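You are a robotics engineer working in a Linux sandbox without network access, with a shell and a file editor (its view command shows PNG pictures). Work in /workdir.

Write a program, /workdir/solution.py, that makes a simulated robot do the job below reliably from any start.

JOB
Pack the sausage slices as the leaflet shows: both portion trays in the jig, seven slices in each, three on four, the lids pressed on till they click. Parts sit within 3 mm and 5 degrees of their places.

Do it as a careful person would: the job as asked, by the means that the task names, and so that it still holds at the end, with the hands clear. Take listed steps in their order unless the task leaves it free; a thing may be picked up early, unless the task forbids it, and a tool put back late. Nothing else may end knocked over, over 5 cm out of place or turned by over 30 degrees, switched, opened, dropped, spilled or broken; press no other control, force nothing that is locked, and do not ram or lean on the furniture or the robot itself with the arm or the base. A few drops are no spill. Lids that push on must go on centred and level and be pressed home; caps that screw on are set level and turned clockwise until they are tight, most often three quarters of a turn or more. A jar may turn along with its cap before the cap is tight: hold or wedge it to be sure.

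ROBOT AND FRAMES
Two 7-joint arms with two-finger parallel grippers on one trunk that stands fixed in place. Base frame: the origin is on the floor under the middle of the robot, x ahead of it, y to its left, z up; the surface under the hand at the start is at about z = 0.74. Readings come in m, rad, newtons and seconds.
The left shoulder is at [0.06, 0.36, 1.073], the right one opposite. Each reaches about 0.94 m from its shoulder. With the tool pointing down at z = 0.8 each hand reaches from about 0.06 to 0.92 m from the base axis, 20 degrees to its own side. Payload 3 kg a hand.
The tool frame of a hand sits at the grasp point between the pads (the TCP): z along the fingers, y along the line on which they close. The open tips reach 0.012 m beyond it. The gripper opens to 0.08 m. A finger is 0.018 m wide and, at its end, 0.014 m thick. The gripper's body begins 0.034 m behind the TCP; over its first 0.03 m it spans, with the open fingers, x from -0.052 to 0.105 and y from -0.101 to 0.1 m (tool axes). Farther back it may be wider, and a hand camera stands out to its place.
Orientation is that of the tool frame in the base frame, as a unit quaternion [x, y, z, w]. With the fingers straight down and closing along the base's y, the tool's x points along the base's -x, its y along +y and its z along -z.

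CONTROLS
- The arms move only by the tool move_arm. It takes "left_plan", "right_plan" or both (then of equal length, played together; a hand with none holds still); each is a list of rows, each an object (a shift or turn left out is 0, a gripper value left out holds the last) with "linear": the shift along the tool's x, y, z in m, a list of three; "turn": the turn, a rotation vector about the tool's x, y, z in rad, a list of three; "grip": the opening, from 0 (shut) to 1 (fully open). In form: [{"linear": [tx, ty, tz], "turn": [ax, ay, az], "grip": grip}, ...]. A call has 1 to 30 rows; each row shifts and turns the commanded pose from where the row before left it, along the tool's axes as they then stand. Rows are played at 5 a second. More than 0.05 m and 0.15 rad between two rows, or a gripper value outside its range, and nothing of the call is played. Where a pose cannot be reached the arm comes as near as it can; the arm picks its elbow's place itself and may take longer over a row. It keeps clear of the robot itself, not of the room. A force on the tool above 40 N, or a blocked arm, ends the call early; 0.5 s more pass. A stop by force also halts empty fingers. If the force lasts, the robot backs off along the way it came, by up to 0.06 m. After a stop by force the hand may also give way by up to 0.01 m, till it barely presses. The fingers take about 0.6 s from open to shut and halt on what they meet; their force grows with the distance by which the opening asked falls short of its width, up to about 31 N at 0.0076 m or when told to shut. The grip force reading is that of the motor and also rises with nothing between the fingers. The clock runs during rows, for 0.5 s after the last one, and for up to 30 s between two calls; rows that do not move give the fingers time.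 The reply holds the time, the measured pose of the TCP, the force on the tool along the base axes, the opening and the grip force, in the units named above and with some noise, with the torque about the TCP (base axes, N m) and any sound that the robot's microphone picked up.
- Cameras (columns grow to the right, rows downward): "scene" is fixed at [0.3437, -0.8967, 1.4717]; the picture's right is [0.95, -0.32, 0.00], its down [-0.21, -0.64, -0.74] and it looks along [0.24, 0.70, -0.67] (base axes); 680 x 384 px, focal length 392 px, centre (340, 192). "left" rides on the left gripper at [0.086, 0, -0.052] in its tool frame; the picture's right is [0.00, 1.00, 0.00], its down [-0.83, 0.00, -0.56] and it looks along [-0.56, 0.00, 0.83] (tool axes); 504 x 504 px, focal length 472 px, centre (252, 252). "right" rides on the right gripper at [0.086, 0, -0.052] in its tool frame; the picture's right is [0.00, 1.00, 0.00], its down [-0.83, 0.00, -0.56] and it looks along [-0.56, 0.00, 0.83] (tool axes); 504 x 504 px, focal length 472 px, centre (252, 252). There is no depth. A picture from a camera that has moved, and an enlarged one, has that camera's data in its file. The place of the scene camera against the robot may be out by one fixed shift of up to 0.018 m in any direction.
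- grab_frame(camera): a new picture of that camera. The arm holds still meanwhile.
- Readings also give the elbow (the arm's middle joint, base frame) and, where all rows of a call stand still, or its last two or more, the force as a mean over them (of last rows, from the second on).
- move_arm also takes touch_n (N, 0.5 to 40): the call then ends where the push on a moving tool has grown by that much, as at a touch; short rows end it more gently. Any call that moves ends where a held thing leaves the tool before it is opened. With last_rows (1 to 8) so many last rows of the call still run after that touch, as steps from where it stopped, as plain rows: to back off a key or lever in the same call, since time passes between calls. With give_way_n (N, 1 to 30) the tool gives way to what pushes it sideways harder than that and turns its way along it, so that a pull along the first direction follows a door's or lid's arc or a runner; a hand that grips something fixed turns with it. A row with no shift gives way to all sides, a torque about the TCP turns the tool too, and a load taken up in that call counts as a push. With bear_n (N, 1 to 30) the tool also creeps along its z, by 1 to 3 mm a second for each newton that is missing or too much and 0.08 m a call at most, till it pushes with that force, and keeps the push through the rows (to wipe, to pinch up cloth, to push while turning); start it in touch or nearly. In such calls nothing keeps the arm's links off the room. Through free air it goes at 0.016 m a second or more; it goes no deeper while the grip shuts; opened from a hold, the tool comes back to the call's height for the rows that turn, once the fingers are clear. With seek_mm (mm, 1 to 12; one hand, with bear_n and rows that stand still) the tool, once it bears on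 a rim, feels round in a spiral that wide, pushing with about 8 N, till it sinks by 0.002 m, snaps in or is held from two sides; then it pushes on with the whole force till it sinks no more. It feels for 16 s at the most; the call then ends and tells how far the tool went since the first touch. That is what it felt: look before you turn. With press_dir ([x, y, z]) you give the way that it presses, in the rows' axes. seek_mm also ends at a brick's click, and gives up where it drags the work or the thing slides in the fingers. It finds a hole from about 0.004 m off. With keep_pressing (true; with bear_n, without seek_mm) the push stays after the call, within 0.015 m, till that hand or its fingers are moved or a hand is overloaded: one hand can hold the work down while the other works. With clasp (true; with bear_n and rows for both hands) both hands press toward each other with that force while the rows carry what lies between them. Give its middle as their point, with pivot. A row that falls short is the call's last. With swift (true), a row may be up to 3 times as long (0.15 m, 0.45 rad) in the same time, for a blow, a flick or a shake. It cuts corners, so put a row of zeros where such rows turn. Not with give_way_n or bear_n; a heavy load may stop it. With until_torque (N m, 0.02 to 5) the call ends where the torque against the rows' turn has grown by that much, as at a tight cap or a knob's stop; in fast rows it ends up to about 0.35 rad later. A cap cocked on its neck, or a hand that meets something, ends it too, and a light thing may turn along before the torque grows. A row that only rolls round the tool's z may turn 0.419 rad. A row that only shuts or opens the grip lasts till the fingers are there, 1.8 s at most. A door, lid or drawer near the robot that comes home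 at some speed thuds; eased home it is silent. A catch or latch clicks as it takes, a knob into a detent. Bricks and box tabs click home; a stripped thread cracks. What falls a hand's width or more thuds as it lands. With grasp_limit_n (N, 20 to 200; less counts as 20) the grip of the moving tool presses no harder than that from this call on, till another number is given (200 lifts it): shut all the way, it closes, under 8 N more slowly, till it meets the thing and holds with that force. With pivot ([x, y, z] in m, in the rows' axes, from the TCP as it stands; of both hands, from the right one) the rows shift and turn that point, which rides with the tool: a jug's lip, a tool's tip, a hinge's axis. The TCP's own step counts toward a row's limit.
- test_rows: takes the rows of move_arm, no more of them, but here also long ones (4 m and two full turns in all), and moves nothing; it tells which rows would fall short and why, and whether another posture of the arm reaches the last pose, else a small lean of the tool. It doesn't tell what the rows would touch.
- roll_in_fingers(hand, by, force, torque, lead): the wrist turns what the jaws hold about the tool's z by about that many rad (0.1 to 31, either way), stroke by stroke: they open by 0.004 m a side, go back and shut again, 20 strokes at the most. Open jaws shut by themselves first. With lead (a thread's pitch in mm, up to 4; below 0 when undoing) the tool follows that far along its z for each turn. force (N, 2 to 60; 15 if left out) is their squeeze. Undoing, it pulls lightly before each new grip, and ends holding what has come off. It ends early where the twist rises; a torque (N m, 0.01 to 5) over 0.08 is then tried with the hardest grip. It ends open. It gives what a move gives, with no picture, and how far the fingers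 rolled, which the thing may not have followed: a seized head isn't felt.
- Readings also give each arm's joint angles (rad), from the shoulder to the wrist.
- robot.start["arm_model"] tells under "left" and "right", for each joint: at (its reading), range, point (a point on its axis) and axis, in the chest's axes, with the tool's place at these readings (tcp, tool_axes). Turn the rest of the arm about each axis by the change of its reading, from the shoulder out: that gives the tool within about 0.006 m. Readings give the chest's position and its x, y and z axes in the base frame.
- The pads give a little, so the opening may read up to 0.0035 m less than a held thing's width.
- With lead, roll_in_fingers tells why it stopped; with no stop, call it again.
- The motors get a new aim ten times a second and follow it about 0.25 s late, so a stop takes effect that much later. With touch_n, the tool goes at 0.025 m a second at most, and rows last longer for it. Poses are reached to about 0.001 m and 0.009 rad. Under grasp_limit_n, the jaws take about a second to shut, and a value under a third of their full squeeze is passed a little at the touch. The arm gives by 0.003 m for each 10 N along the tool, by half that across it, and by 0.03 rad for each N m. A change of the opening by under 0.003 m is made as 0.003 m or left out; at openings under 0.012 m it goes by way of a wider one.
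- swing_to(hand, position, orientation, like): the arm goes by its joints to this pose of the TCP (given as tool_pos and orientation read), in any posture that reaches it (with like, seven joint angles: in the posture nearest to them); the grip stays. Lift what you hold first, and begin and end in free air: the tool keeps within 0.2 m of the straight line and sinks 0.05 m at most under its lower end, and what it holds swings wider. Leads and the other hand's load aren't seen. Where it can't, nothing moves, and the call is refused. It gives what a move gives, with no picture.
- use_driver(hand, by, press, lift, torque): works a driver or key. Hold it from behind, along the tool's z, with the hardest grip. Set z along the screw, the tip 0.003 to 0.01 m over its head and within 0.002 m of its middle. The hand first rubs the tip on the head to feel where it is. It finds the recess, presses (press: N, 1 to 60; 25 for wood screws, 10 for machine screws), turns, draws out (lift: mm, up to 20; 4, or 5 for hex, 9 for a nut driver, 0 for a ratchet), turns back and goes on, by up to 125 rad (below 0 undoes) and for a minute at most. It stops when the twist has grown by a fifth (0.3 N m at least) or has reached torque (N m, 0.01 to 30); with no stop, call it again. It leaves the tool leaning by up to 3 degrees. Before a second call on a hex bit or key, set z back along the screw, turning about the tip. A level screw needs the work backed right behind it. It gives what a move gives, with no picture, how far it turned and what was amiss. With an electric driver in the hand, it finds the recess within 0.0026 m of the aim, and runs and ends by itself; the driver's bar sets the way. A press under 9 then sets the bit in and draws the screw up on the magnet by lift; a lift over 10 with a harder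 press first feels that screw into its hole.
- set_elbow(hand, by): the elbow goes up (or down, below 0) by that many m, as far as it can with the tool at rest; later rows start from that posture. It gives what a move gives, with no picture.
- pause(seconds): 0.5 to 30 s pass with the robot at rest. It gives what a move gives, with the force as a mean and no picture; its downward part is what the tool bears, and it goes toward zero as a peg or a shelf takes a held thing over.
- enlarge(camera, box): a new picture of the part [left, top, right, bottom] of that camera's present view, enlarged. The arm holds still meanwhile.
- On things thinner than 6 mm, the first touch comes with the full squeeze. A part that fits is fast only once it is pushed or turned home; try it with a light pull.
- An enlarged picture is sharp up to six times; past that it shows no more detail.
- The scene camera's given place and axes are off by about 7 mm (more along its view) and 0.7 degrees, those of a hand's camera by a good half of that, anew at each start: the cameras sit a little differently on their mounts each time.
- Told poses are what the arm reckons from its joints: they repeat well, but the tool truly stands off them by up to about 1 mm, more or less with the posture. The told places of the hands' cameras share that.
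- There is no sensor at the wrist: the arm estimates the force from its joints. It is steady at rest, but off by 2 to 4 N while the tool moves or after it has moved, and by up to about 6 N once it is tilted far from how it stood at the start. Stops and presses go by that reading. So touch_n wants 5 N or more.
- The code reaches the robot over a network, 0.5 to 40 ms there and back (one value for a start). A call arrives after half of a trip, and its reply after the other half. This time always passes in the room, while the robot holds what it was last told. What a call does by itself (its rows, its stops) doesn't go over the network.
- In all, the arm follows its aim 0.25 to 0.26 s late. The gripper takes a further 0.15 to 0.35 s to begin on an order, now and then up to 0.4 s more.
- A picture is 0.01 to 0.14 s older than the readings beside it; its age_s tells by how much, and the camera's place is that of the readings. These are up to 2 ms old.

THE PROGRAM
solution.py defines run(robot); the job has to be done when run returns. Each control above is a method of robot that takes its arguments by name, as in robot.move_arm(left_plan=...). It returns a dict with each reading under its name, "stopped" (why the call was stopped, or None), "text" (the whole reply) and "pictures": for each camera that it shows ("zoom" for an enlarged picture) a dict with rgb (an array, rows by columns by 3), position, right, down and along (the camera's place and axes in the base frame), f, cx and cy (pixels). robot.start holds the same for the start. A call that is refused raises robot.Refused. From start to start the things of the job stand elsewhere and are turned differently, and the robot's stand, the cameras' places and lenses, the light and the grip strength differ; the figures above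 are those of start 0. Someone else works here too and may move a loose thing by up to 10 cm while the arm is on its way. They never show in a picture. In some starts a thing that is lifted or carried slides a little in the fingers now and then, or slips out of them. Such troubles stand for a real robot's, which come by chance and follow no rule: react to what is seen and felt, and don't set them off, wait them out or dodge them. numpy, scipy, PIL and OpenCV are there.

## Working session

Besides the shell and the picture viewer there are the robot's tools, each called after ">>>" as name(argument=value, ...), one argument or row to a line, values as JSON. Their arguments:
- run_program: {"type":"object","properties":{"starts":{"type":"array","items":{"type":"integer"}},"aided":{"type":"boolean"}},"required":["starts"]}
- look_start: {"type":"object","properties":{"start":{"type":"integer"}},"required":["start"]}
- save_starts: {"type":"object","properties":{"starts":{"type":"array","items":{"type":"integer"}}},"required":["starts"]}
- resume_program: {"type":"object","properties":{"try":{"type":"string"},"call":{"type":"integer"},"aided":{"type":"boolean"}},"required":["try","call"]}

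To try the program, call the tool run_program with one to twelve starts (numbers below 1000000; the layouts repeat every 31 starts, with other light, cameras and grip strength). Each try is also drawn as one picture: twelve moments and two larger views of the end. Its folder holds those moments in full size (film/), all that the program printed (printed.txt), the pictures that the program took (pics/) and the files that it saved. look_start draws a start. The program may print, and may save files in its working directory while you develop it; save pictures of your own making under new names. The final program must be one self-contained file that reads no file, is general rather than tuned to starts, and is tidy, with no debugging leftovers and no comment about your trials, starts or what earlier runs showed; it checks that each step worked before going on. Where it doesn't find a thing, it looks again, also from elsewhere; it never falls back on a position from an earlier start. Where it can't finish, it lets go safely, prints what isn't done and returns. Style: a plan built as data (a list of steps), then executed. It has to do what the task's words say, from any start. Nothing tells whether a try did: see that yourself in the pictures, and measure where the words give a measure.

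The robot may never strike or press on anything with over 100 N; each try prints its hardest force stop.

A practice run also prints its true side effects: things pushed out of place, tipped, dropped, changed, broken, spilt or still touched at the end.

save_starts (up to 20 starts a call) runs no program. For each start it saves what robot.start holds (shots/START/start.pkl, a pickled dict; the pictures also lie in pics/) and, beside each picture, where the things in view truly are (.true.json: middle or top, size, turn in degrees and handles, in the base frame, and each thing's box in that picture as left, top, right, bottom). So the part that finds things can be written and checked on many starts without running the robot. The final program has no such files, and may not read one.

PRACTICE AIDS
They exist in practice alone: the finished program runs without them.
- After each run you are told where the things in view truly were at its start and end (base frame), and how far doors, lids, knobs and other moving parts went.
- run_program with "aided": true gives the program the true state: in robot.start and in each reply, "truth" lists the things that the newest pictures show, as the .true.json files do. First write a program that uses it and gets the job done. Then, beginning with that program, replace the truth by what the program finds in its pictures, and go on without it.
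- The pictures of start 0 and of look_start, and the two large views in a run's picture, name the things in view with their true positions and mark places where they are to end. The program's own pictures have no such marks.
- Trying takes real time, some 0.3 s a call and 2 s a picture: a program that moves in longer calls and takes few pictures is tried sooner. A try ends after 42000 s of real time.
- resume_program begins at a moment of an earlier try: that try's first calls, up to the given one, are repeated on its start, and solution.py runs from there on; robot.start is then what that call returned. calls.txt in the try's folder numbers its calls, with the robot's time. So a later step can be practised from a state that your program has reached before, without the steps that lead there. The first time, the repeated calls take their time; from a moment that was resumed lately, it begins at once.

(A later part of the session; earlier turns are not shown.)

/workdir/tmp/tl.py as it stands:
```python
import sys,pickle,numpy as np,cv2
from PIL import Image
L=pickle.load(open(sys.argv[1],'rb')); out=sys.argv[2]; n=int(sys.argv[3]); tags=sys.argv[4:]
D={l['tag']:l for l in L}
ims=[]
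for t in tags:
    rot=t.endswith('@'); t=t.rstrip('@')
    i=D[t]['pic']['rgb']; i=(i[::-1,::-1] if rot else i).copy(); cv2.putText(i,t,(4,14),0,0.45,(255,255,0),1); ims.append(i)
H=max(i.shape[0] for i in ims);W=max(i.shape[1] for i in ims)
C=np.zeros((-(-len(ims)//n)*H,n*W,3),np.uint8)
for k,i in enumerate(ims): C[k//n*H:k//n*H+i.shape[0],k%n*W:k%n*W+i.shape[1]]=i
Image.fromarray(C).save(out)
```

View /workdir/tmp/a.png

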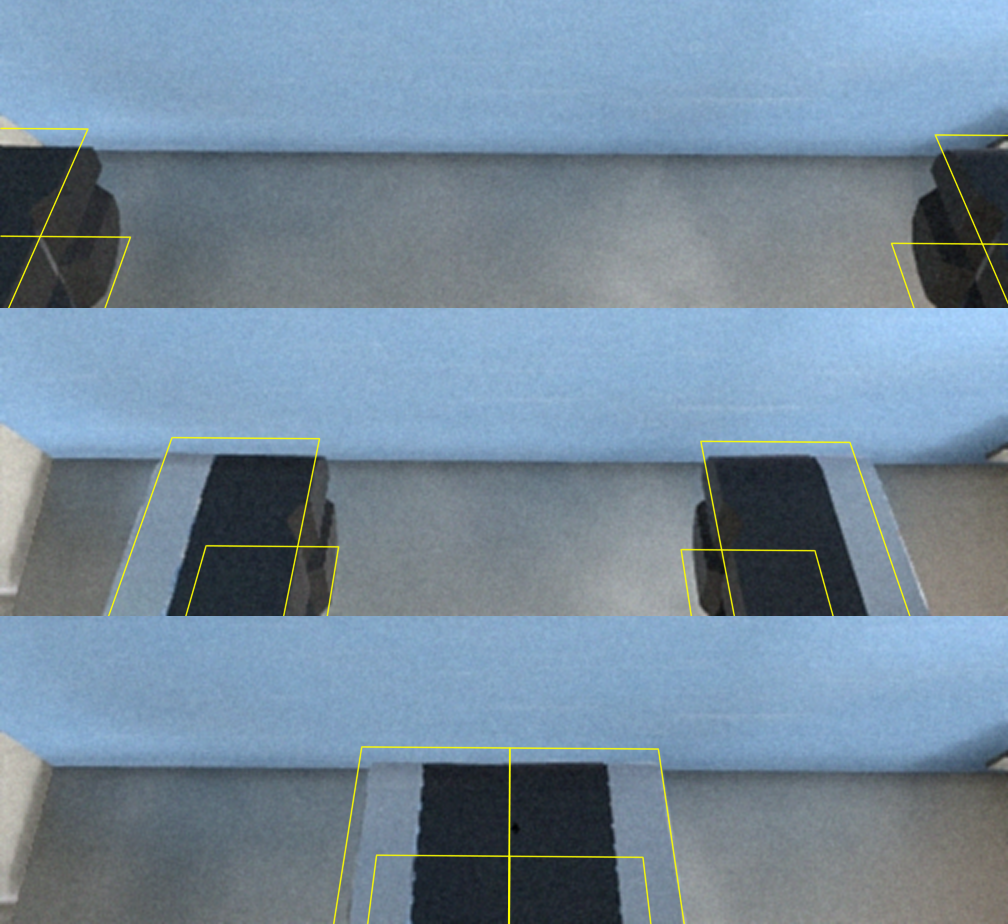

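```bash
cd /workdir; cat > lib1.py <<'E'
import numpy as np, pickle
from scipy.spatial.transform import Rotation as Rot
np.set_printoptions(precision=4,suppress=True,linewidth=170)
DOWN=np.array([[-1.,0,0],[0,1,0],[0,0,-1]])
def Rz(a): return Rot.from_euler('z',a).as_matrix()
def Ry(a): return Rot.from_euler('y',a).as_matrix()
def Rx(a): return Rot.from_euler('x',a).as_matrix()
LOG=[]
class H:
    def __init__(s,robot,h):
        s.r=robot; s.h=h; s.last=robot.start; s.sync()
    def pose(s):
        return np.array(s.last[s.h+'_tool_pos']), Rot.from_quat(s.last[s.h+'_orientation']).as_matrix()
    def sync(s): s.p,s.R=s.pose()
    def call(s,rows,**k):
        s.last=s.r.move_arm(**{s.h+'_plan':rows},**k)
        extra=[l for l in s.last['text'].split('\n') if not l.startswith(('time_s','left','right','chest','truth'))]
        if extra: print('   TEXT',extra)
        if s.last['stopped']: print('   STOP',s.last['stopped']); s.sync()
    def go(s,p,R=None,step=0.04,ast=0.14,grip=None,tag='',still=0,**k):
        p=np.array(p,float); R=s.R if R is None else R
        rv=Rot.from_matrix(s.R.T@R).as_rotvec()
        n=int(max(1,np.ceil(np.linalg.norm(p-s.p)/step),np.ceil(np.linalg.norm(rv)/ast)))
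        rows=[];Rc=s.R
        for i in range(n):
            row={'linear':list(map(float,Rc.T@(p-s.p)/n)),'turn':list(map(float,rv/n))}
            if grip is not None: row['grip']=grip/0.08
            rows.append(row); Rc=Rc@Rot.from_rotvec(rv/n).as_matrix()
        rows+=[{}]*still
        s.p,s.R=p,R
        for i in range(0,len(rows),30):
            s.call(rows[i:i+30],**k)
            if s.last['stopped']: break
        q,Q=s.pose()
        if tag: print(tag,q,'err',np.round((q-p)*1000,1),np.round(Rot.from_matrix(Q@R.T).as_rotvec()*1000),'F',s.last[s.h+'_contact_force'],'w',s.last[s.h+'_gripper_width'])
    def up(s,z,**k): s.go([s.p[0],s.p[1],z],**k)
    def grip(s,w,**k):
        s.call([{'grip':w/0.08}],**k); print('  grip',w,s.last[s.h+'_gripper_width'],s.last[s.h+'_finger_force'])
    def shot(s,tag,cam=None,box=None):
        cam=cam or s.h
        r=s.r.grab_frame(camera=cam) if box is None else s.r.enlarge(camera=cam,box=box)
        LOG.append(dict(tag=tag,pic=r['pictures'][cam if box is None else 'zoom'],pos=s.last[s.h+'_tool_pos'],q=s.last[s.h+'_orientation'],truth=r.get('truth'),w=s.last[s.h+'_gripper_width']))
        pickle.dump(LOG,open('log.pkl','wb'))
        return r.get('truth')
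def near(truth,c,r):
    for t in truth:
        if np.linalg.norm(np.array(t['centre'][:2])-c[:2])<r: print('     ',t['name'][-6:],np.round((np.array(t['centre'])-c)*1000,1),t['yaw'],t['tilt'],t['foot_top_z'])
E
cat lib1.py > solution.py; cat >> solution.py <<'E'
def run(robot):
    l=H(robot,'left'); r=H(robot,'right')
    l.go([0.45,0.5,1.05],DOWN)
    r.last=l.last
    # touch the table with shut fingers
    r.go([0.42,-0.15,0.80],DOWN,grip=0.002,tag='a'); r.up(0.762,tag='b',still=2)
    r.up(0.745,step=0.001,touch_n=5,tag='touch'); r.call([{}]*3); print(r.pose()[0],r.last['right_contact_force'])
    r.up(0.762,tag='c',still=2); r.up(0.83,tag='d')
    T=np.array([0.496,-0.341,0]); a=np.radians(12); P=np.array([0.5811,-0.1552,0.743])
    g=T+Rz(a)@[0,-0.0555,0]
    r.go(g+[0,0,0.83],Rz(a)@DOWN,grip=0.03,tag='over tray'); r.shot('tray_over')
    r.up(0.766,step=0.02,tag='down',still=1); r.grip(0); r.shot('tray_grip')
    r.up(0.80,step=0.02,tag='lift')
    r.go([P[0],P[1]-0.0555,0.80],DOWN,tag='carry',still=1); near(r.shot('tray_held'),P,0.1)
    r.up(0.785,tag='low'); r.up(0.765,step=0.002,touch_n=6,tag='seat'); r.grip(0.02); r.up(0.87); near(r.shot('tray_in'),P,0.1)
    S=[(0.777,-0.51,5),(0.781,-0.449,3),(0.775,-0.388,-1),(0.777,-0.327,2),(0.767,-0.266,2),(0.763,-0.205,6),(0.764,-0.144,6)]
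    R9=Rz(np.pi/2)@DOWN; floor=0.746
    def pick(i,depth):
        x,y,a=S[i]
        r.up(0.83); r.go([x,y,0.83],Rz(np.radians(a))@DOWN,grip=0.048); r.shot(f'over{i}')
        r.up(0.754-depth+0.012,step=0.02,tag='pick',still=1); r.grip(0); r.shot(f'grip{i}'); r.up(0.81,step=0.02)
    def put(i,dx,z):
        r.go([P[0]+dx,P[1],0.81],R9,still=1,tag='carry'); near(r.shot(f'held{i}'),P+[dx,0,0.06],0.01)
        r.up(z+0.008,step=0.02); r.up(z,step=0.002,touch_n=6,tag='put'); r.grip(0.039); r.up(0.81,step=0.02)
    def push(sg):
        r.go([P[0]+sg*(0.034-0.017-0.014-0.008),P[1],0.81],grip=0.001); r.up(floor+0.004+0.012,step=0.02,tag='pushdown')
        r.go([P[0]+sg*(0.058-0.017-0.015),P[1],r.p[2]],step=0.004,touch_n=8,tag='push'); r.go(r.p-[sg*0.004,0,0]); r.up(0.81,step=0.02)
    for i,sg in ((0,1),(1,-1)):
        pick(i,0.008); put(i,sg*0.034,floor+0.002+0.002+0.012); near(r.shot(f'put{i}'),P,0.075); push(sg); near(r.shot(f'pushed{i}'),P,0.075)
    for i,dx,d in ((2,0.0193,0.005),(3,-0.0193,0.008)):
        pick(i,d); put(i,dx,floor+0.0115+0.012); near(r.shot(f'put{i}'),P,0.075)
    for i,dx,d,z in ((4,0.0386,0.007,floor+0.0135),(5,-0.0386,0.007,floor+0.0135),(6,0,0.007,floor+0.0215)):
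        pick(i,d); put(i,dx,z+0.012)
    r.up(0.88); near(r.shot('all'),P,0.075)
    r.go([0.54,-0.544,0.83],Rz(np.radians(26))@DOWN,grip=0.062); r.shot('lid_over')
    r.up(0.762-0.009+0.012,step=0.02,still=1,tag='lid'); r.grip(0); r.shot('lid_grip'); r.up(0.83,step=0.02)
    r.go([P[0],P[1],0.83],DOWN,still=1,tag='carry'); r.shot('lid_held'); r.up(0.806,tag='low',still=1); r.shot('lid_low')
    r.up(0.785,step=0.001,touch_n=6,tag='touch')
    for k in range(7):
        r.up(r.p[2]-0.0015,tag='press',still=2)
        if r.last['right_contact_force'][2]>32 or r.last['stopped']: break
    r.grip(0.06); r.up(0.9); near(r.shot('lid_on'),P,0.075)
    r.go([0.72,-0.3,0.9]); near(r.shot('end','scene'),P,0.075)
E
```

```text
(no output)
```

>>> run_program(
  starts=[0],
  aided=true,
)

```text
start 0: the program ran to its end; ended at 173 s after 152 calls; force stops 0; side effects: sp slice broken; sp slice broken; sp slice broken; sp slice broken; sp slice broken; sp slice broken; picture: runs/005_start0/film.png
truly, at the start (base frame, m): portion tray middle [0.572, 0.163, 0.756], turned -80.0 degrees; frozen sausage slice middle [0.772, 0.336, 0.749], turned -2.0 degrees; frozen sausage slice middle [0.766, 0.275, 0.749], turned 176.0 degrees; frozen sausage slice middle [0.774, 0.214, 0.749], turned 3.0 degrees; frozen sausage slice middle [0.773, 0.153, 0.749], turned -178.0 degrees; frozen sausage slice middle [0.771, 0.092, 0.749], turned 4.0 degrees; frozen sausage slice middle [0.775, 0.031, 0.749], turned 176.0 degrees; frozen sausage slice middle [0.775, -0.03, 0.749], turned -4.0 degrees; portion tray middle [0.496, -0.341, 0.756], turned -78.0 degrees; frozen sausage slice middle [0.764, -0.144, 0.749], turned 6.0 degrees; frozen sausage slice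 middle [0.763, -0.205, 0.749], turned -174.0 degrees; frozen sausage slice middle [0.767, -0.266, 0.749], turned 2.0 degrees; frozen sausage slice middle [0.777, -0.327, 0.749], turned -178.0 degrees; frozen sausage slice middle [0.775, -0.388, 0.749], turned -1.0 degrees; frozen sausage slice middle [0.781, -0.449, 0.749], turned -177.0 degrees; frozen sausage slice middle [0.777, -0.51, 0.749], turned 5.0 degrees
truly, at the end (base frame, m): portion tray middle [0.572, 0.163, 0.756], turned -80.0 degrees; frozen sausage slice middle [0.772, 0.336, 0.749], turned -2.0 degrees; frozen sausage slice middle [0.766, 0.275, 0.749], turned 176.0 degrees; frozen sausage slice middle [0.774, 0.214, 0.749], turned 3.0 degrees; frozen sausage slice middle [0.773, 0.153, 0.749], turned -178.0 degrees; frozen sausage slice middle [0.771, 0.092, 0.749], turned 4.0 degrees; frozen sausage slice middle [0.775, 0.031, 0.749], turned 176.0 degrees; frozen sausage slice middle [0.775, -0.03, 0.749], turned -4.0 degrees; portion tray middle [0.581, -0.154, 0.76], turned -90.0 degrees; frozen sausage slice middle [0.568, -0.153, 0.765], turned 92.0 degrees; frozen sausage slice middle [0.516, -0.154, 0.758], turned -91.0 degrees; frozen sausage slice middle [0.641, -0.154, 0.759], turned 92.0 degrees; frozen sausage slice middle [0.602, -0.153, 0.753], turned 93.0 degrees; frozen sausage slice middle [0.539, -0.156, 0.757], turned -89.0 degrees; frozen sausage slice middle [0.623, -0.15, 0.758], turned 93.0 degrees; tray lid middle [0.564, 0.38, 0.751], turned -98.0 degrees
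 148 [0.744, 0.772]
       slice [12.9  2.2 16. ] 92.0 41 [0.743, 0.774]
       slice [-37.1  -0.8  14. ] -89.0 4 [0.751, 0.764]
       slice [34.9  4.2 14. ] 91.0 3 [0.751, 0.763]
lid [ 0.5403 -0.5447  0.7661] err [ 0.3 -0.7  1.1] [-10.  -0.   4.] F [-1.6, 0.3, 0.6] w 0.0622
  grip 0 0.0362 31.5
carry [ 0.5795 -0.155   0.8292] err [-1.6  0.2 -0.8] [-2. -2.  8.] F [-2.0, 0.2, 1.5] w 0.0362
low [ 0.5792 -0.1552  0.805 ] err [-1.9  0.  -1. ] [-4. -2.  4.] F [-2.1, 0.4, 0.8] w 0.0428
   TEXT ["stopped in row 12 (right hand): the force on the tool changed by as much as was asked; the commanded pose now lies on the row's line, as far along as the tool got"]
   STOP stopped in row 12 (right hand): the force on the tool changed by as much as was asked; the commanded pose now lies on the row's line, as far along as the tool got
touch [ 0.5805 -0.155   0.7975] err [-0.6  0.2 12.5] [-6. -2.  2.] F [-0.8, 0.8, 1.8] w 0.0432
press [ 0.5806 -0.1548  0.7973] err [0.1 0.2 1.3] [0. 0. 0.] F [-1.7, -0.1, 6.0] w 0.0432
press [ 0.5804 -0.1549  0.7973] err [-0.1  0.1  2.8] [ 0. -2. -2.] F [0.1, 0.6, 7.4] w 0.0432
press [ 0.5806 -0.1548  0.7972] err [0.1 0.2 4.2] [ 0. -2.  0.] F [-1.1, -0.6, 10.3] w 0.0432
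press [ 0.5806 -0.1548  0.7971] err [0.1 0.2 5.6] [ 0. -2.  0.] F [-1.8, -0.9, 14.0] w 0.0432
press [ 0.581  -0.1546  0.797 ] err [0.5 0.4 7. ] [ 0. -4.  0.] F [-2.3, -1.2, 16.1] w 0.0432
   TEXT ['heard: snap']
press [ 0.5811 -0.1546  0.7961] err [0.6 0.4 7.6] [ 0. -4.  0.] F [-3.3, -1.2, 17.6] w 0.0432
press [ 0.5813 -0.1546  0.7961] err [0.8 0.4 9.1] [ 0. -4.  0.] F [-3.6, -1.3, 19.6] w 0.0432
  grip 0.06 0.0602 0.1
      n tray [-0.1  1.2 17. ] -90.0 0 [0.744, 0.776]
       slice [-13.1   2.2  22. ] 92.0 20 [0.754, 0.776]
       slice [-65.1   1.2  15. ] -91.0 32 [0.744, 0.772]
       slice [59.9  1.2 16. ] 92.0 33 [0.744, 0.773]
       slice [-4.1  1.2 14. ] -88.0 160 [0.746, 0.768]
       slice [20.9  2.2 10. ] 93.0 0 [0.748, 0.758]
       slice [-42.1  -0.8  14. ] -89.0 17 [0.746, 0.767]
       slice [41.9  5.2 15. ] 93.0 33 [0.744, 0.772]
      n tray [-0.1  1.2 17. ] -90.0 0 [0.744, 0.776]
       slice [-13.1   2.2  22. ] 92.0 20 [0.754, 0.776]
       slice [-65.1   1.2  15. ] -91.0 32 [0.744, 0.772]
       slice [59.9  1.2 16. ] 92.0 33 [0.744, 0.773]
       slice [-4.1  1.2 14. ] -88.0 160 [0.746, 0.768]
       slice [20.9  2.2 10. ] 93.0 0 [0.748, 0.758]
       slice [-42.1  -0.8  14. ] -89.0 17 [0.746, 0.767]
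       slice [41.9  5.2 15. ] 93.0 33 [0.744, 0.772]
```

```bash
cd /workdir; head -120 runs/005_start0/printed.txt | cut -c1-170; python3 tmp/tl.py runs/005_start0/log.pkl tmp/a.png 4 tray_grip tray_held grip0 held0 put0 pushed0 pushed1 put3 all lid_grip lid_low lid_on
```

```text
a [ 0.4193 -0.1502  0.7997] err [-0.7 -0.2 -0.3] [ 0.  0. -2.] F [-2.4, -0.2, 1.2] w 0.0019
b [ 0.4201 -0.1505  0.762 ] err [ 0.1 -0.5  0. ] [ 0.  2. -2.] F [-1.8, 0.3, 0.1] w 0.0019
   TEXT ["stopped in row 13 (right hand): the force on the tool changed by as much as was asked; the commanded pose now lies on the row's line, as far along as the tool g
   STOP stopped in row 13 (right hand): the force on the tool changed by as much as was asked; the commanded pose now lies on the row's line, as far along as the tool got
touch [ 0.42   -0.1503  0.7525] err [ 0.  -0.3  7.5] [ 0.  2. -2.] F [-2.0, 0.9, 2.3] w 0.0019
[ 0.4201 -0.1503  0.7525] [-2.0, 0.9, 2.2]
c [ 0.4199 -0.1505  0.762 ] err [-0.1 -0.2  0. ] [0. 0. 0.] F [-2.5, 1.1, 0.2] w 0.0019
d [ 0.4194 -0.1502  0.8297] err [-0.6  0.1 -0.3] [-0. -2. -2.] F [-1.1, -0.3, 0.6] w 0.0019
over tray [ 0.5078 -0.3957  0.8301] err [ 0.3 -0.4  0.1] [ 4. -4.  1.] F [-1.5, 0.7, 0.5] w 0.0298
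down [ 0.5077 -0.3955  0.7658] err [ 0.2 -0.2 -0.2] [ 3. -6.  1.] F [-2.0, -0.2, 2.0] w 0.0298
  grip 0 0.0031 30.4
lift [ 0.508  -0.3952  0.8   ] err [0.5 0.1 0. ] [ 2. -4. -1.] F [-1.5, 1.1, -0.3] w 0.0031
carry [ 0.5809 -0.21    0.7999] err [-0.2  0.7 -0.1] [4. 0. 2.] F [-1.9, -0.5, -0.2] w 0.0031
      n tray [-1.1  1.2 48. ] -90.0 0 [0.774, 0.807]
low [ 0.5812 -0.2099  0.7852] err [0.1 0.8 0.2] [2. 0. 0.] F [-1.6, -0.2, 0.8] w 0.0031
   TEXT ["stopped in row 11 (right hand): the force on the tool changed by as much as was asked; the commanded pose now lies on the row's line, as far along as the tool g
   STOP stopped in row 11 (right hand): the force on the tool changed by as much as was asked; the commanded pose now lies on the row's line, as far along as the tool got
seat [ 0.5819 -0.2107  0.7698] err [0.8 0.  4.8] [ 2. -6.  0.] F [-1.4, 0.3, 0.9] w 0.0031
  grip 0.02 0.0201 0.1
      n tray [-1.1  1.2 17. ] -90.0 0 [0.744, 0.776]
pick [ 0.777  -0.5091  0.7577] err [ 0.   0.9 -0.3] [-0.  2.  1.] F [-0.9, -0.1, 2.0] w 0.0479
  grip 0 0.024 30.8
carry [ 0.6143 -0.1543  0.8101] err [-0.8  0.9  0.1] [-6.  3.  1.] F [-1.6, 1.5, 0.5] w 0.0228
       slice [-1.1  3.2 -4. ] 90.0 0 [0.794, 0.805]
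   TEXT ["stopped in row 5 (right hand): the force on the tool changed by as much as was asked; the commanded pose now lies on the row's line, as far along as the tool go
   STOP stopped in row 5 (right hand): the force on the tool changed by as much as was asked; the commanded pose now lies on the row's line, as far along as the tool got
put [ 0.6146 -0.1543  0.7678] err [-0.5  0.9  5.8] [-6.  3.  0.] F [-1.4, 0.6, 1.4] w 0.0228
  grip 0.039 0.0388 0.0
      n tray [-1.1  1.2 17. ] -90.0 0 [0.744, 0.776]
       slice [30.9  4.2 13. ] 90.0 17 [0.746, 0.766]
pushdown [ 0.5753 -0.1553  0.7639] err [-0.8 -0.1  1.9] [ 1. -1.  0.] F [-2.4, -0.3, 7.9] w 0.0
   TEXT ["stopped in row 2 (right hand): the force on the tool changed by as much as was asked; the commanded pose now lies on the row's line, as far along as the tool go
   STOP stopped in row 2 (right hand): the force on the tool changed by as much as was asked; the commanded pose now lies on the row's line, as far along as the tool got
push [ 0.5779 -0.1551  0.7644] err [-29.2   0.1   2.4] [ 1. -1.  0.] F [-2.9, -0.3, 5.2] w 0.0
      n tray [-1.1  1.2 17. ] -90.0 0 [0.744, 0.776]
       slice [30.9  4.2 13. ] 90.0 16 [0.746, 0.766]
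pick [ 0.7817 -0.4489  0.7564] err [ 0.7  0.1 -1.6] [-0.  2.  6.] F [-3.8, 0.6, 4.6] w 0.0474
  grip 0 0.0277 25.2
carry [ 0.5469 -0.1562  0.8081] err [-0.2 -1.  -1.9] [-1.  7.  0.] F [-1.5, 1.1, 0.6] w 0.0275
       slice [-0.1 -0.8 -2. ] -91.0 0 [0.795, 0.806]
   TEXT ["stopped in row 4 (right hand): the force on the tool changed by as much as was asked; the commanded pose now lies on the row's line, as far along as the tool go
   STOP stopped in row 4 (right hand): the force on the tool changed by as much as was asked; the commanded pose now lies on the row's line, as far along as the tool got
put [ 0.5467 -0.1562  0.7645] err [-0.4 -1.   2.5] [ 0.  6. -1.] F [-1.2, -0.4, 1.6] w 0.0275
  grip 0.039 0.0386 0.2
      n tray [-0.1  1.2 17. ] -90.0 0 [0.744, 0.776]
       slice [-32.1  -0.8  13. ] -90.0 14 [0.747, 0.766]
       slice [30.9  4.2 13. ] 90.0 16 [0.746, 0.766]
pushdown [ 0.5861 -0.1547  0.7642] err [0.  0.5 2.2] [ 0. -3.  4.] F [-2.0, -1.5, 6.9] w 0.0
   TEXT ["stopped in row 4 (right hand): the force on the tool changed by as much as was asked; the commanded pose now lies on the row's line, as far along as the tool go
   STOP stopped in row 4 (right hand): the force on the tool changed by as much as was asked; the commanded pose now lies on the row's line, as far along as the tool got
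push [ 0.5805 -0.1547  0.7643] err [25.4  0.5  2.3] [  1. -10.   4.] F [-2.4, 1.0, 3.8] w 0.0
      n tray [ 0.9  1.2 17. ] -90.0 0 [0.744, 0.776]
       slice [-31.1  -0.8  13. ] -90.0 14 [0.747, 0.765]
       slice [31.9  4.2 13. ] 90.0 15 [0.746, 0.765]
pick [ 0.7752 -0.3879  0.758 ] err [ 0.2  0.1 -3. ] [2. 6. 3.] F [-0.6, 0.7, 1.5] w 0.0481
  grip 0 0.023 27.2
carry [ 0.6013 -0.1552  0.808 ] err [ 0.9  0.  -2. ] [0. 6. 0.] F [-1.1, 0.1, 1.0] w 0.0228
       slice [ 0.6  0.2 -3. ] 89.0 0 [0.794, 0.805]
   TEXT ["stopped in row 3 (right hand): the force on the tool changed by as much as was asked; the commanded pose now lies on the row's line, as far along as the tool go
   STOP stopped in row 3 (right hand): the force on the tool changed by as much as was asked; the commanded pose now lies on the row's line, as far along as the tool got
put [ 0.601  -0.1553  0.7749] err [ 0.6 -0.1  5.4] [-1.  4. -3.] F [-2.2, -0.8, 2.7] w 0.0228
  grip 0.039 0.0388 0.4
      n tray [ 0.9  1.2 17. ] -90.0 0 [0.744, 0.776]
       slice [13.9  1.2 16. ] 92.0 41 [0.743, 0.774]
       slice [-31.1  -0.8  13. ] -90.0 14 [0.747, 0.765]
       slice [32.9  4.2 13. ] 92.0 17 [0.746, 0.767]
pick [ 0.7769 -0.3261  0.7567] err [-0.1  0.9 -1.3] [6. 6. 1.] F [-2.6, -0.4, 2.1] w 0.0478
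  grip 0 0.025 26.6
carry [ 0.5614 -0.1548  0.8093] err [-0.4  0.4 -0.7] [4. 7. 0.] F [-0.8, 0.6, 1.5] w 0.025
       slice [-0.8  0.2 -1. ] -90.0 1 [0.796, 0.808]
   TEXT ["stopped in row 5 (right hand): the force on the tool changed by as much as was asked; the commanded pose now lies on the row's line, as far along as the tool go
   STOP stopped in row 5 (right hand): the force on the tool changed by as much as was asked; the commanded pose now lies on the row's line, as far along as the tool got
put [ 0.5622 -0.1547  0.7747] err [0.4 0.5 5.2] [ 1.  7. -1.] F [-1.8, -0.3, 1.9] w 0.025
  grip 0.039 0.0389 0.1
      n tray [ 0.9  1.2 17. ] -90.0 0 [0.744, 0.776]
       slice [-0.1  1.2 16. ] -88.0 147 [0.744, 0.773]
       slice [17.9  1.2 15. ] 92.0 34 [0.744, 0.773]
       slice [-32.1  -0.8  14. ] -90.0 16 [0.747, 0.766]
       slice [36.9  4.2 15. ] 91.0 32 [0.744, 0.772]
pick [ 0.7667 -0.2658  0.7596] err [-0.3  0.2  0.6] [ 4. -2.  1.] F [-2.1, -0.8, 1.2] w 0.0479
  grip 0 0.026 27.6
carry [ 0.6194 -0.156   0.8099] err [-0.3 -0.8 -0.1] [ 4. -4. -3.] F [-1.9, 0.7, 0.6] w 0.0257
       slice [-0.7  0.2 -3. ] 89.0 1 [0.795, 0.806]
       slice [ -1.7   4.2 -45. ] 91.0 32 [0.744, 0.772]
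   TEXT ["stopped in row 4 (right hand): the force on the tool changed by as much as was asked; the commanded pose now lies on the row's line, as far along as the tool go
   STOP stopped in row 4 (right hand): the force on the tool changed by as much as was asked; the commanded pose now lies on the row's line, as far along as the tool got
put [ 0.6204 -0.1555  0.7799] err [ 0.7 -0.3  8.4] [ 3. -3.  6.] F [-1.5, 0.0, 3.1] w 0.0257
  grip 0.039 0.0384 0.1
pick [ 0.7622 -0.206   0.7594] err [-0.8 -1.   0.4] [-4.  2. -3.] F [-1.5, -0.3, 0.3] w 0.0478
  grip 0 0.0231 30.8
carry [ 0.5415 -0.155   0.8096] err [-1.   0.2 -0.4] [-0. -6. -3.] F [-1.2, -1.2, 1.0] w 0.0228
       slice [-1.5  2.2 -3. ] -90.0 0 [0.794, 0.805]
       slice [  3.5  -0.8 -46. ] -89.0 17 [0.747, 0.767]
   TEXT ["stopped in row 4 (right hand): the force on the tool changed by as much as was asked; the commanded pose now lies on the row's line, as far along as the tool go
   STOP stopped in row 4 (right hand): the force on the tool changed by as much as was asked; the commanded pose now lies on the row's line, as far along as the tool got
put [ 0.5417 -0.155   0.7774] err [-0.8  0.2  5.9] [-1. -1. -3.] F [-2.1, 0.9, 2.5] w 0.0228
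  grip 0.039 0.0388 0.0
pick [ 0.764  -0.1439  0.759 ] err [0.  0.1 0. ] [-4.  2.  5.] F [-1.7, 0.5, 1.0] w 0.0478
  grip 0 0.0243 27.0
carry [ 0.5805 -0.155   0.8105] err [-0.6  0.2  0.5] [3. 3. 0.] F [-1.0, -0.2, -0.3] w 0.0243
      n tray [ -1.1   1.2 -43. ] -90.0 0 [0.744, 0.776]
       slice [-1.1  1.2 -2. ] 90.0 0 [0.795, 0.807]
       slice [ -6.1   1.2 -44. ] -88.0 146 [0.744, 0.773]
   TEXT ["stopped in row 5 (right hand): the force on the tool changed by as much as was asked; the commanded pose now lies on the row's line, as far along as the tool go
   STOP stopped in row 5 (right hand): the force on the tool changed by as much as was asked; the commanded pose now lies on the row's line, as far along as the tool got
put [ 0.5823 -0.1554  0.7836] err [ 1.2 -0.2  4.1] [ 4.  1. -3.] F [-2.1, 0.2, 3.0] w 0.0241
  grip 0.039 0.0391 0.0
      n tray [-1.1  1.2 17. ] -90.0 0 [0.744, 0.776]
       slice [-11.1   2.2  24. ] 92.0 32 [0.753, 0.782]
       slice [-42.1   2.2  25. ] -90.0 4 [0.762, 0.774]
       slice [43.9  0.2 24. ] 90.0 3 [0.761, 0.773]
       slice [-6.1  1.2 15. ] -88.0 148 [0.744, 0.772]
       slice [12.9  2.2 16. ] 92.0 41 [0.743, 0.774]
       slice [-37.1  -0.8  14. ] -89.0 4 [0.751, 0.764]
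       slice [34.9  4.2 14. ] 91.0 3 [0.751, 0.763]
lid [ 0.5403 -0.5447  0.7661] err [ 0.3 -0.7  1.1] [-10.  -0.   4.] F [-1.6, 0.3, 0.6] w 0.0622
  grip 0 0.0362 31.5
carry [ 0.5795 -0.155   0.8292] err [-1.6  0.2 -0.8] [-2. -2.  8.] F [-2.0, 0.2, 1.5] w 0.0362
low [ 0.5792 -0.1552  0.805 ] err [-1.9  0.  -1. ] [-4. -2.  4.] F [-2.1, 0.4, 0.8] w 0.0428
   TEXT ["stopped in row 12 (right hand): the force on the tool changed by as much as was asked; the commanded pose now lies on the row's line, as far along as the tool g
```

View /workdir/tmp/a.png

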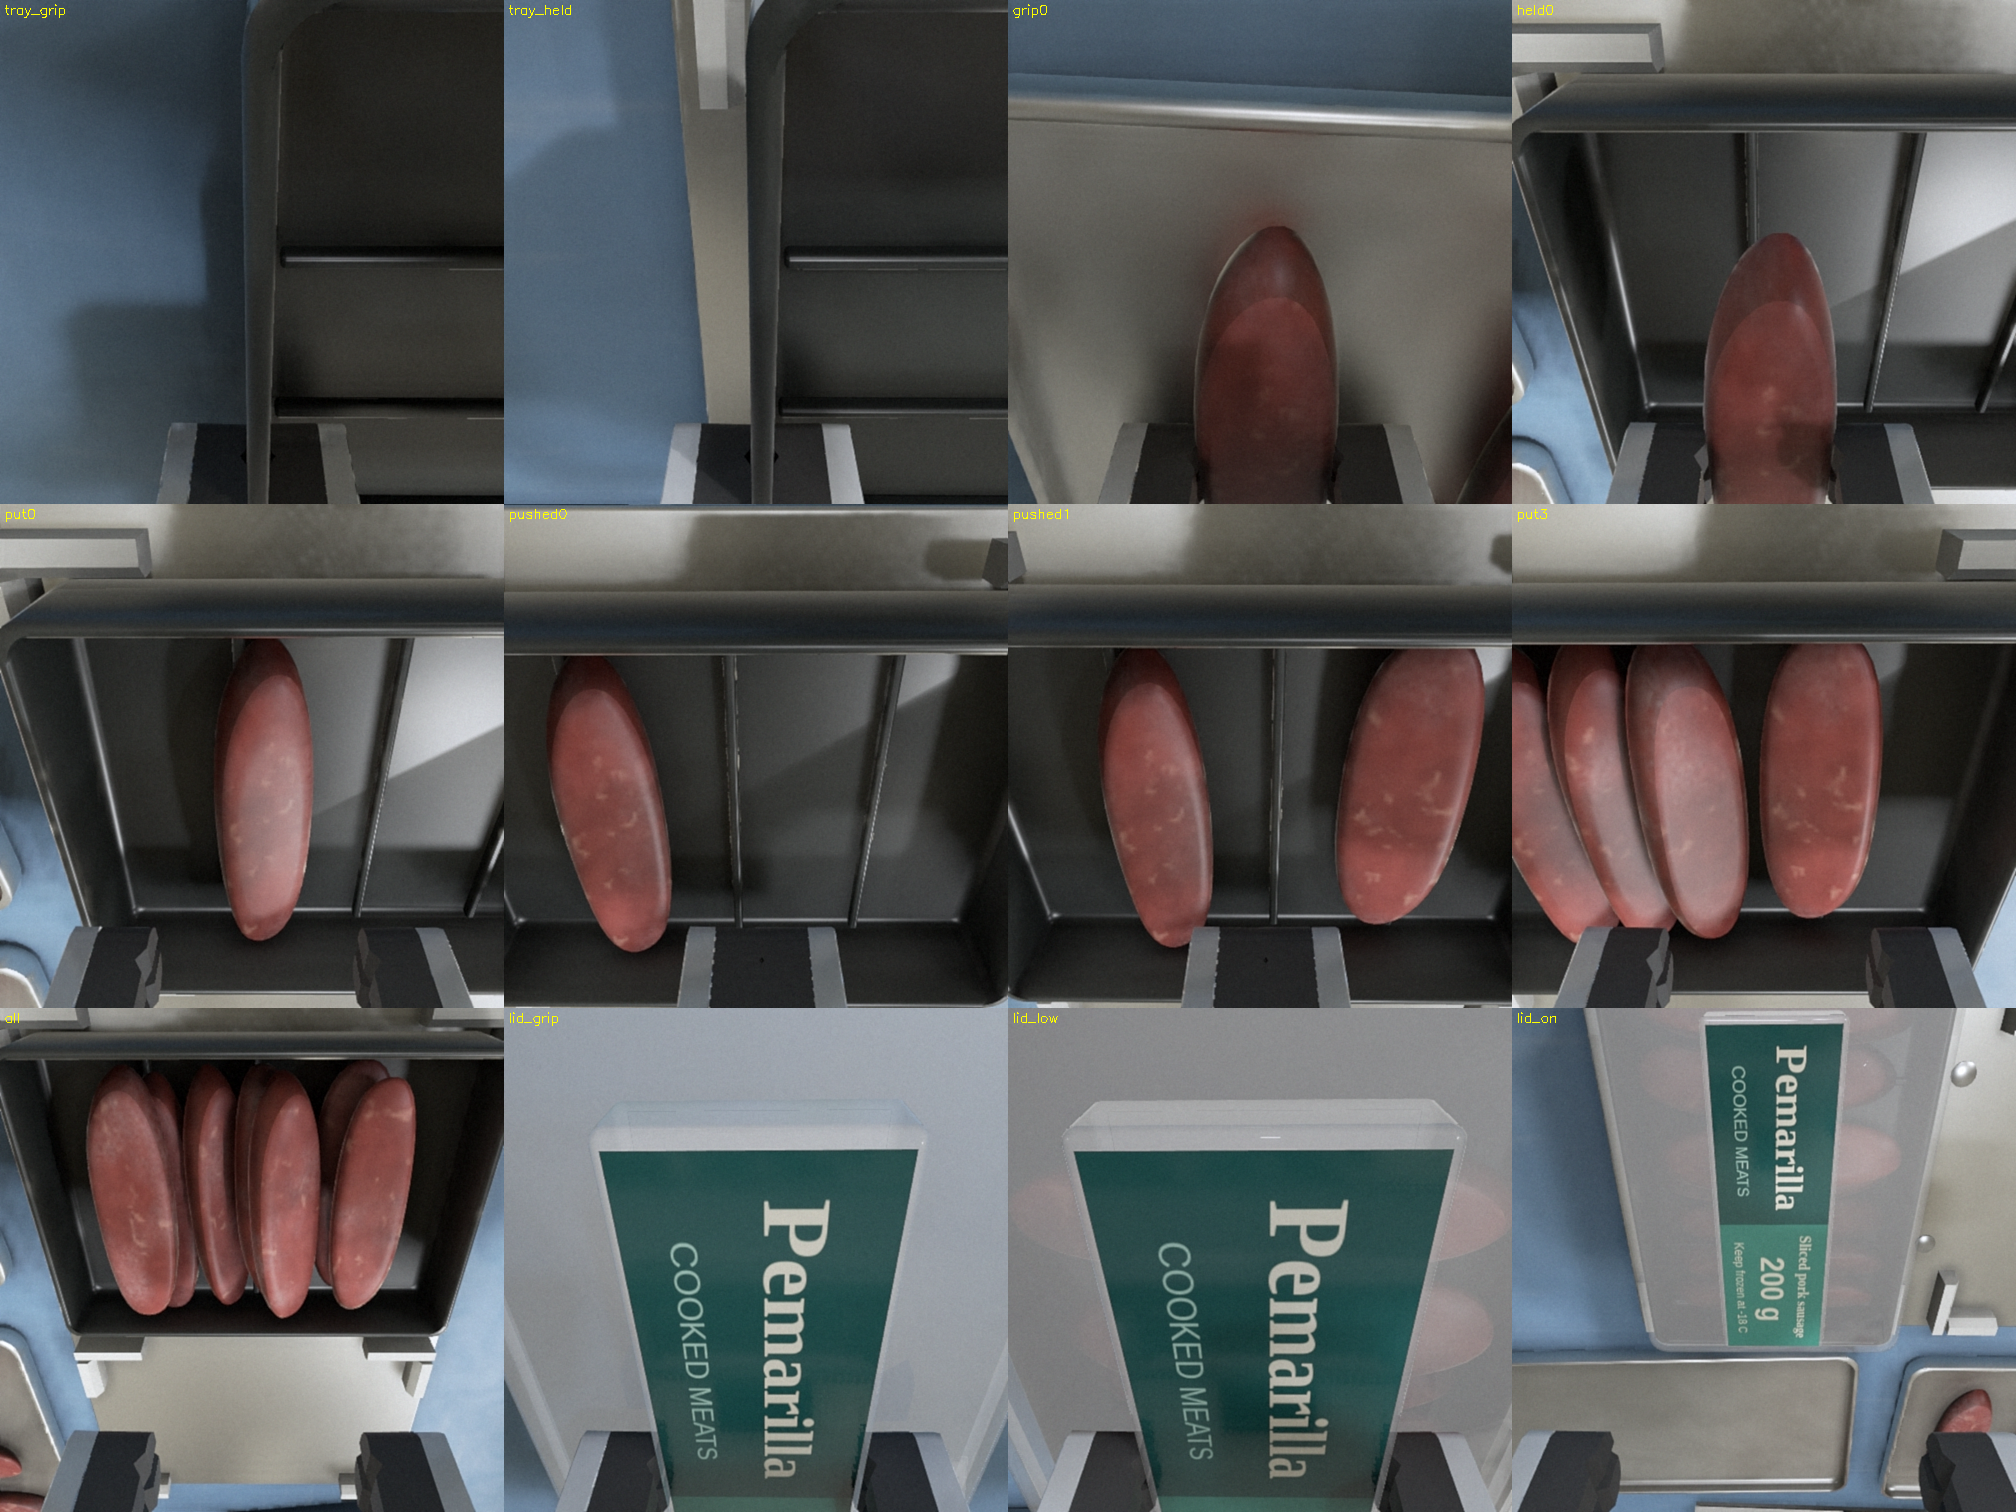

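```bash
cd /workdir; python3 - <<'E'
s=open('lib1.py').read()
s=s.replace("""        extra=[l for l in s.last['text'].split('\\n') if not l.startswith(('time_s','left','right','chest','truth'))]""","""        extra=[l for l in s.last['text'].split('\\n') if not l.startswith(('time_s','left','right','chest','truth','stopped'))]""")
s=s.replace("""print('   STOP',s.last['stopped']); s.sync()""","""print('   STOP',s.last['stopped'][:70])""")
s=s.replace("""        s.p,s.R=p,R
""","""        p0=s.p; s.p,s.R=p,R
""").replace("""        q,Q=s.pose()
        if tag""","""        q,Q=s.pose()
        if s.last['stopped']: d=(p-p0)/np.linalg.norm(p-p0); s.p=p0+d*((q-p0)@d)
        if tag""")
open('lib1.py','w').write(s)
E
cat lib1.py > solution.py; cat >> solution.py <<'E'
def run(robot):
    l=H(robot,'left'); r=H(robot,'right')
    l.go([0.45,0.5,1.05],DOWN)
    r.go([0.76,-0.16,0.96],Ry(-0.3)@DOWN,still=2); r.shot('leaf'); r.shot('leafz',box=[150,170,400,420]); r.shot('leafzz',box=[170,220,300,350])
    r.go([0.6,-0.3,0.9],DOWN)
    T=np.array([0.496,-0.341,0]); a=np.radians(12); P=np.array([0.5811,-0.1552,0.744])
    g=T+Rz(a)@[0,-0.0555,0]
    r.go(g+[0,0,0.83],Rz(a)@DOWN,grip=0.03)
    r.up(0.766,step=0.02,still=1); r.call([{'grip':0}],grasp_limit_n=20); print(r.last['right_gripper_width'],r.last['right_finger_force'])
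    r.up(0.80,step=0.02)
    r.go([P[0],P[1]-0.0555,0.80],DOWN,still=1)
    r.up(0.785); r.up(0.765,step=0.002,touch_n=6,tag='seat'); r.grip(0.02); r.up(0.87); near(r.shot('tray_in'),P,0.1)
    S=[(0.777,-0.51,5),(0.781,-0.449,3),(0.775,-0.388,-1),(0.777,-0.327,2),(0.767,-0.266,2),(0.763,-0.205,6),(0.764,-0.144,6)]
    W=[0.033,0.032,0.032,0.031,0.031,0.030,0.030]
    R9=Rz(np.pi/2)@DOWN; floor=0.748
    def pick(i,depth):
        x,y,a=S[i]
        r.up(0.83); r.go([x,y,0.83],Rz(np.radians(a))@DOWN,grip=0.046)
        r.up(0.754-depth+0.012,step=0.02,tag='pick',still=1); r.grip(W[i]); r.up(0.81,step=0.02)
    def put(i,dx,z):
        r.go([P[0]+dx,P[1],0.81],R9,still=1,tag='carry'); print(r.last['right_finger_force']); near(r.shot(f'held{i}'),P+[dx,0,0.06],0.005)
        r.up(z+0.008,step=0.02); r.up(z,step=0.002,touch_n=6,tag='put'); r.grip(0.037); r.up(0.81,step=0.02)
    def push(sg):
        r.go([P[0]+sg*(0.034-0.017-0.014-0.008),P[1],0.81],grip=0.001); r.up(floor+0.0055+0.012,step=0.02,tag='pushdown')
        r.go([P[0]+sg*(0.0585-0.017-0.015),P[1],r.p[2]],step=0.004,touch_n=8,tag='push'); r.go(r.p-[sg*0.004,0,0]); r.up(0.81,step=0.02)
    for i,sg in ((0,1),(1,-1)):
        pick(i,0.008); put(i,sg*0.034,floor+0.0045+0.002+0.012); near(r.shot(f'put{i}'),P,0.075); push(sg); near(r.shot(f'pushed{i}'),P,0.075)
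    for i,dx,d in ((2,0.0193,0.005),(3,-0.0193,0.008)):
        pick(i,d); put(i,dx,floor+0.0115+0.012); near(r.shot(f'put{i}'),P,0.075)
    for i,dx,d,z in ((4,0.0386,0.007,floor+0.0135),(5,-0.0386,0.007,floor+0.0135),(6,0,0.007,floor+0.0215)):
        pick(i,d); put(i,dx,z+0.012)
    r.up(0.88); near(r.shot('all'),P,0.075)
    r.go([0.54,-0.544,0.83],Rz(np.radians(26))@DOWN,grip=0.062)
    r.up(0.762-0.009+0.012,step=0.02,still=1,tag='lid'); r.grip(0.040); r.shot('lid_grip'); r.up(0.83,step=0.02)
    r.go([P[0],P[1],0.83],DOWN,still=1,tag='carry'); r.shot('lid_held'); r.up(0.806,tag='low',still=1); r.shot('lid_low')
    r.up(0.785,step=0.001,touch_n=6,tag='touch')
    for k in range(12):
        r.up(r.p[2]-0.0015,tag='press',still=2)
        if r.last['right_contact_force'][2]>30 or r.last['stopped']: break
    r.grip(0.06); r.up(0.9); near(r.shot('lid_on'),P,0.075)
    r.go([0.72,-0.3,0.9]); r.shot('end','scene')
E
```

```text
(no output)
```

>>> run_program(
  starts=[0],
  aided=true,
)

```text
start 0: the program ran to its end; ended at 174 s after 138 calls; force stops 0; side effects: none; picture: runs/006_start0/film.png
truly, at the start (base frame, m): portion tray middle [0.572, 0.163, 0.756], turned -80.0 degrees; frozen sausage slice middle [0.772, 0.336, 0.749], turned -2.0 degrees; frozen sausage slice middle [0.766, 0.275, 0.749], turned 176.0 degrees; frozen sausage slice middle [0.774, 0.214, 0.749], turned 3.0 degrees; frozen sausage slice middle [0.773, 0.153, 0.749], turned -178.0 degrees; frozen sausage slice middle [0.771, 0.092, 0.749], turned 4.0 degrees; frozen sausage slice middle [0.775, 0.031, 0.749], turned 176.0 degrees; frozen sausage slice middle [0.775, -0.03, 0.749], turned -4.0 degrees; portion tray middle [0.496, -0.341,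 0.756], turned -78.0 degrees; frozen sausage slice middle [0.764, -0.144, 0.749], turned 6.0 degrees; frozen sausage slice middle [0.763, -0.205, 0.749], turned -174.0 degrees; frozen sausage slice middle [0.767, -0.266, 0.749], turned 2.0 degrees; frozen sausage slice middle [0.777, -0.327, 0.749], turned -178.0 degrees; frozen sausage slice middle [0.775, -0.388, 0.749], turned -1.0 degrees; frozen sausage slice middle [0.781, -0.449, 0.749], turned -177.0 degrees; frozen sausage slice middle [0.777, -0.51, 0.749], turned 5.0 degrees
truly, at the end (base frame, m): portion tray middle [0.572, 0.163, 0.756], turned -80.0 degrees; frozen sausage slice middle [0.772, 0.336, 0.749], turned -2.0 degrees; frozen sausage slice middle [0.766, 0.275, 0.749], turned 176.0 degrees; frozen sausage slice middle [0.774, 0.214, 0.749], turned 3.0 degrees; frozen sausage slice middle [0.773, 0.153, 0.749], turned -178.0 degrees; frozen sausage slice middle [0.771, 0.092, 0.749], turned 4.0 degrees; frozen sausage slice middle [0.775, 0.031, 0.749], turned 176.0 degrees; frozen sausage slice middle [0.775, -0.03, 0.749], turned -4.0 degrees; portion tray middle [0.582, -0.154, 0.76], turned -90.0 degrees; frozen sausage slice middle [0.586, -0.154, 0.759], turned 90.0 degrees; frozen sausage slice middle [0.544, -0.154, 0.764], turned -90.0 degrees; frozen sausage slice middle [0.616, -0.153, 0.759], turned 92.0 degrees; frozen sausage slice middle [0.775, -0.387, 0.749], turned -2.0 degrees; frozen sausage slice middle [0.525, -0.155, 0.753], turned -93.0 degrees; frozen sausage slice middle [0.64, -0.154, 0.753], turned 90.0 degrees; tray lid middle [0.564, 0.38, 0.751], turned -98.0 degrees
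  grip 0.037 0.0367 0.0
      n tray [-1.1  0.2 16. ] -90.0 0 [0.744, 0.776]
       slice [ 3.9  0.2 15. ] 90.0 30 [0.745, 0.773]
       slice [-38.1   0.2  20. ] -90.0 0 [0.758, 0.769]
       slice [33.9  1.2 15. ] 92.0 29 [0.746, 0.773]
       slice [-19.1  -0.8   9. ] -90.0 0 [0.748, 0.758]
       slice [-60.1   0.2   9. ] -88.0 0 [0.748, 0.758]
       slice [56.9  1.2  9. ] 90.0 0 [0.748, 0.758]
lid [ 0.5409 -0.544   0.7658] err [0.9 0.  0.8] [-2.  1.  0.] F [-2.0, -0.1, 0.4] w 0.0617
   STOP stopped in row 1 (right hand): the held thing left the tool; the comma
  grip 0.04 0.0394 0.0
carry [ 0.5821 -0.1552  0.8294] err [ 1.   0.  -0.6] [-2.  2.  0.] F [-1.3, -1.0, 1.5] w 0.0406
low [ 0.5816 -0.1546  0.8063] err [0.5 0.6 0.3] [-2.  2.  0.] F [-1.6, 0.5, 1.1] w 0.0428
   STOP stopped in row 14 (right hand): the force on the tool changed by as mu
touch [ 0.5826 -0.155   0.7968] err [ 1.5  0.2 11.8] [0. 0. 0.] F [-0.7, 0.1, 1.2] w 0.0435
press [ 0.5824 -0.1547  0.7967] err [1.3 0.5 1.4] [0. 0. 0.] F [-0.5, -0.4, 5.8] w 0.0435
press [ 0.5826 -0.155   0.7966] err [1.5 0.2 2.8] [0. 0. 0.] F [-0.4, 0.3, 7.7] w 0.0435
press [ 0.5827 -0.1546  0.7966] err [1.6 0.6 4.3] [0. 0. 0.] F [-0.3, -1.0, 9.8] w 0.0435
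press [ 0.5828 -0.1546  0.7964] err [1.7 0.6 5.6] [ 0. -2.  0.] F [-0.8, -0.4, 13.6] w 0.0435
press [ 0.5831 -0.1546  0.7964] err [2.  0.6 7.1] [ 0. -4.  0.] F [-1.4, -0.8, 15.7] w 0.0435
press [ 0.5836 -0.1545  0.7965] err [2.5 0.7 8.7] [ 0. -6.  0.] F [-2.0, -0.9, 17.5] w 0.0435
   TEXT ['heard: snap']
press [ 0.5833 -0.1547  0.7945] err [2.2 0.5 8.2] [ 0. -6.  0.] F [-3.8, -1.6, 17.8] w 0.0435
press [ 0.5836 -0.1546  0.793 ] err [2.5 0.6 8.2] [ 0. -6.  0.] F [-4.0, -1.5, 19.1] w 0.0437
press [ 0.5837 -0.1545  0.7915] err [2.6 0.7 8.2] [ 0. -6.  0.] F [-3.0, -1.4, 18.9] w 0.0439
press [ 0.5838 -0.1544  0.7912] err [2.7 0.8 9.4] [ 0. -6.  0.] F [-3.5, -1.9, 20.0] w 0.0437
press [ 0.5838 -0.1544  0.7911] err [ 2.7  0.8 10.8] [ 0. -6.  0.] F [-5.5, -2.7, 24.8] w 0.0437
press [ 0.5838 -0.1544  0.791 ] err [ 2.7  0.8 12.2] [ 0. -6.  0.] F [-6.4, -3.1, 27.2] w 0.0437
  grip 0.06 0.0598 0.1
      n tray [ 0.9  1.2 16. ] -90.0 0 [0.744, 0.776]
       slice [ 4.9  1.2 15. ] 90.0 29 [0.745, 0.773]
       slice [-37.1   1.2  20. ] -90.0 0 [0.758, 0.769]
       slice [34.9  2.2 15. ] 92.0 28 [0.746, 0.772]
       slice [-19.1   0.2   9. ] -90.0 0 [0.748, 0.758]
       slice [-56.1   0.2   9. ] -93.0 0 [0.748, 0.758]
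       slice [58.9  1.2  9. ] 90.0 0 [0.748, 0.758]
```

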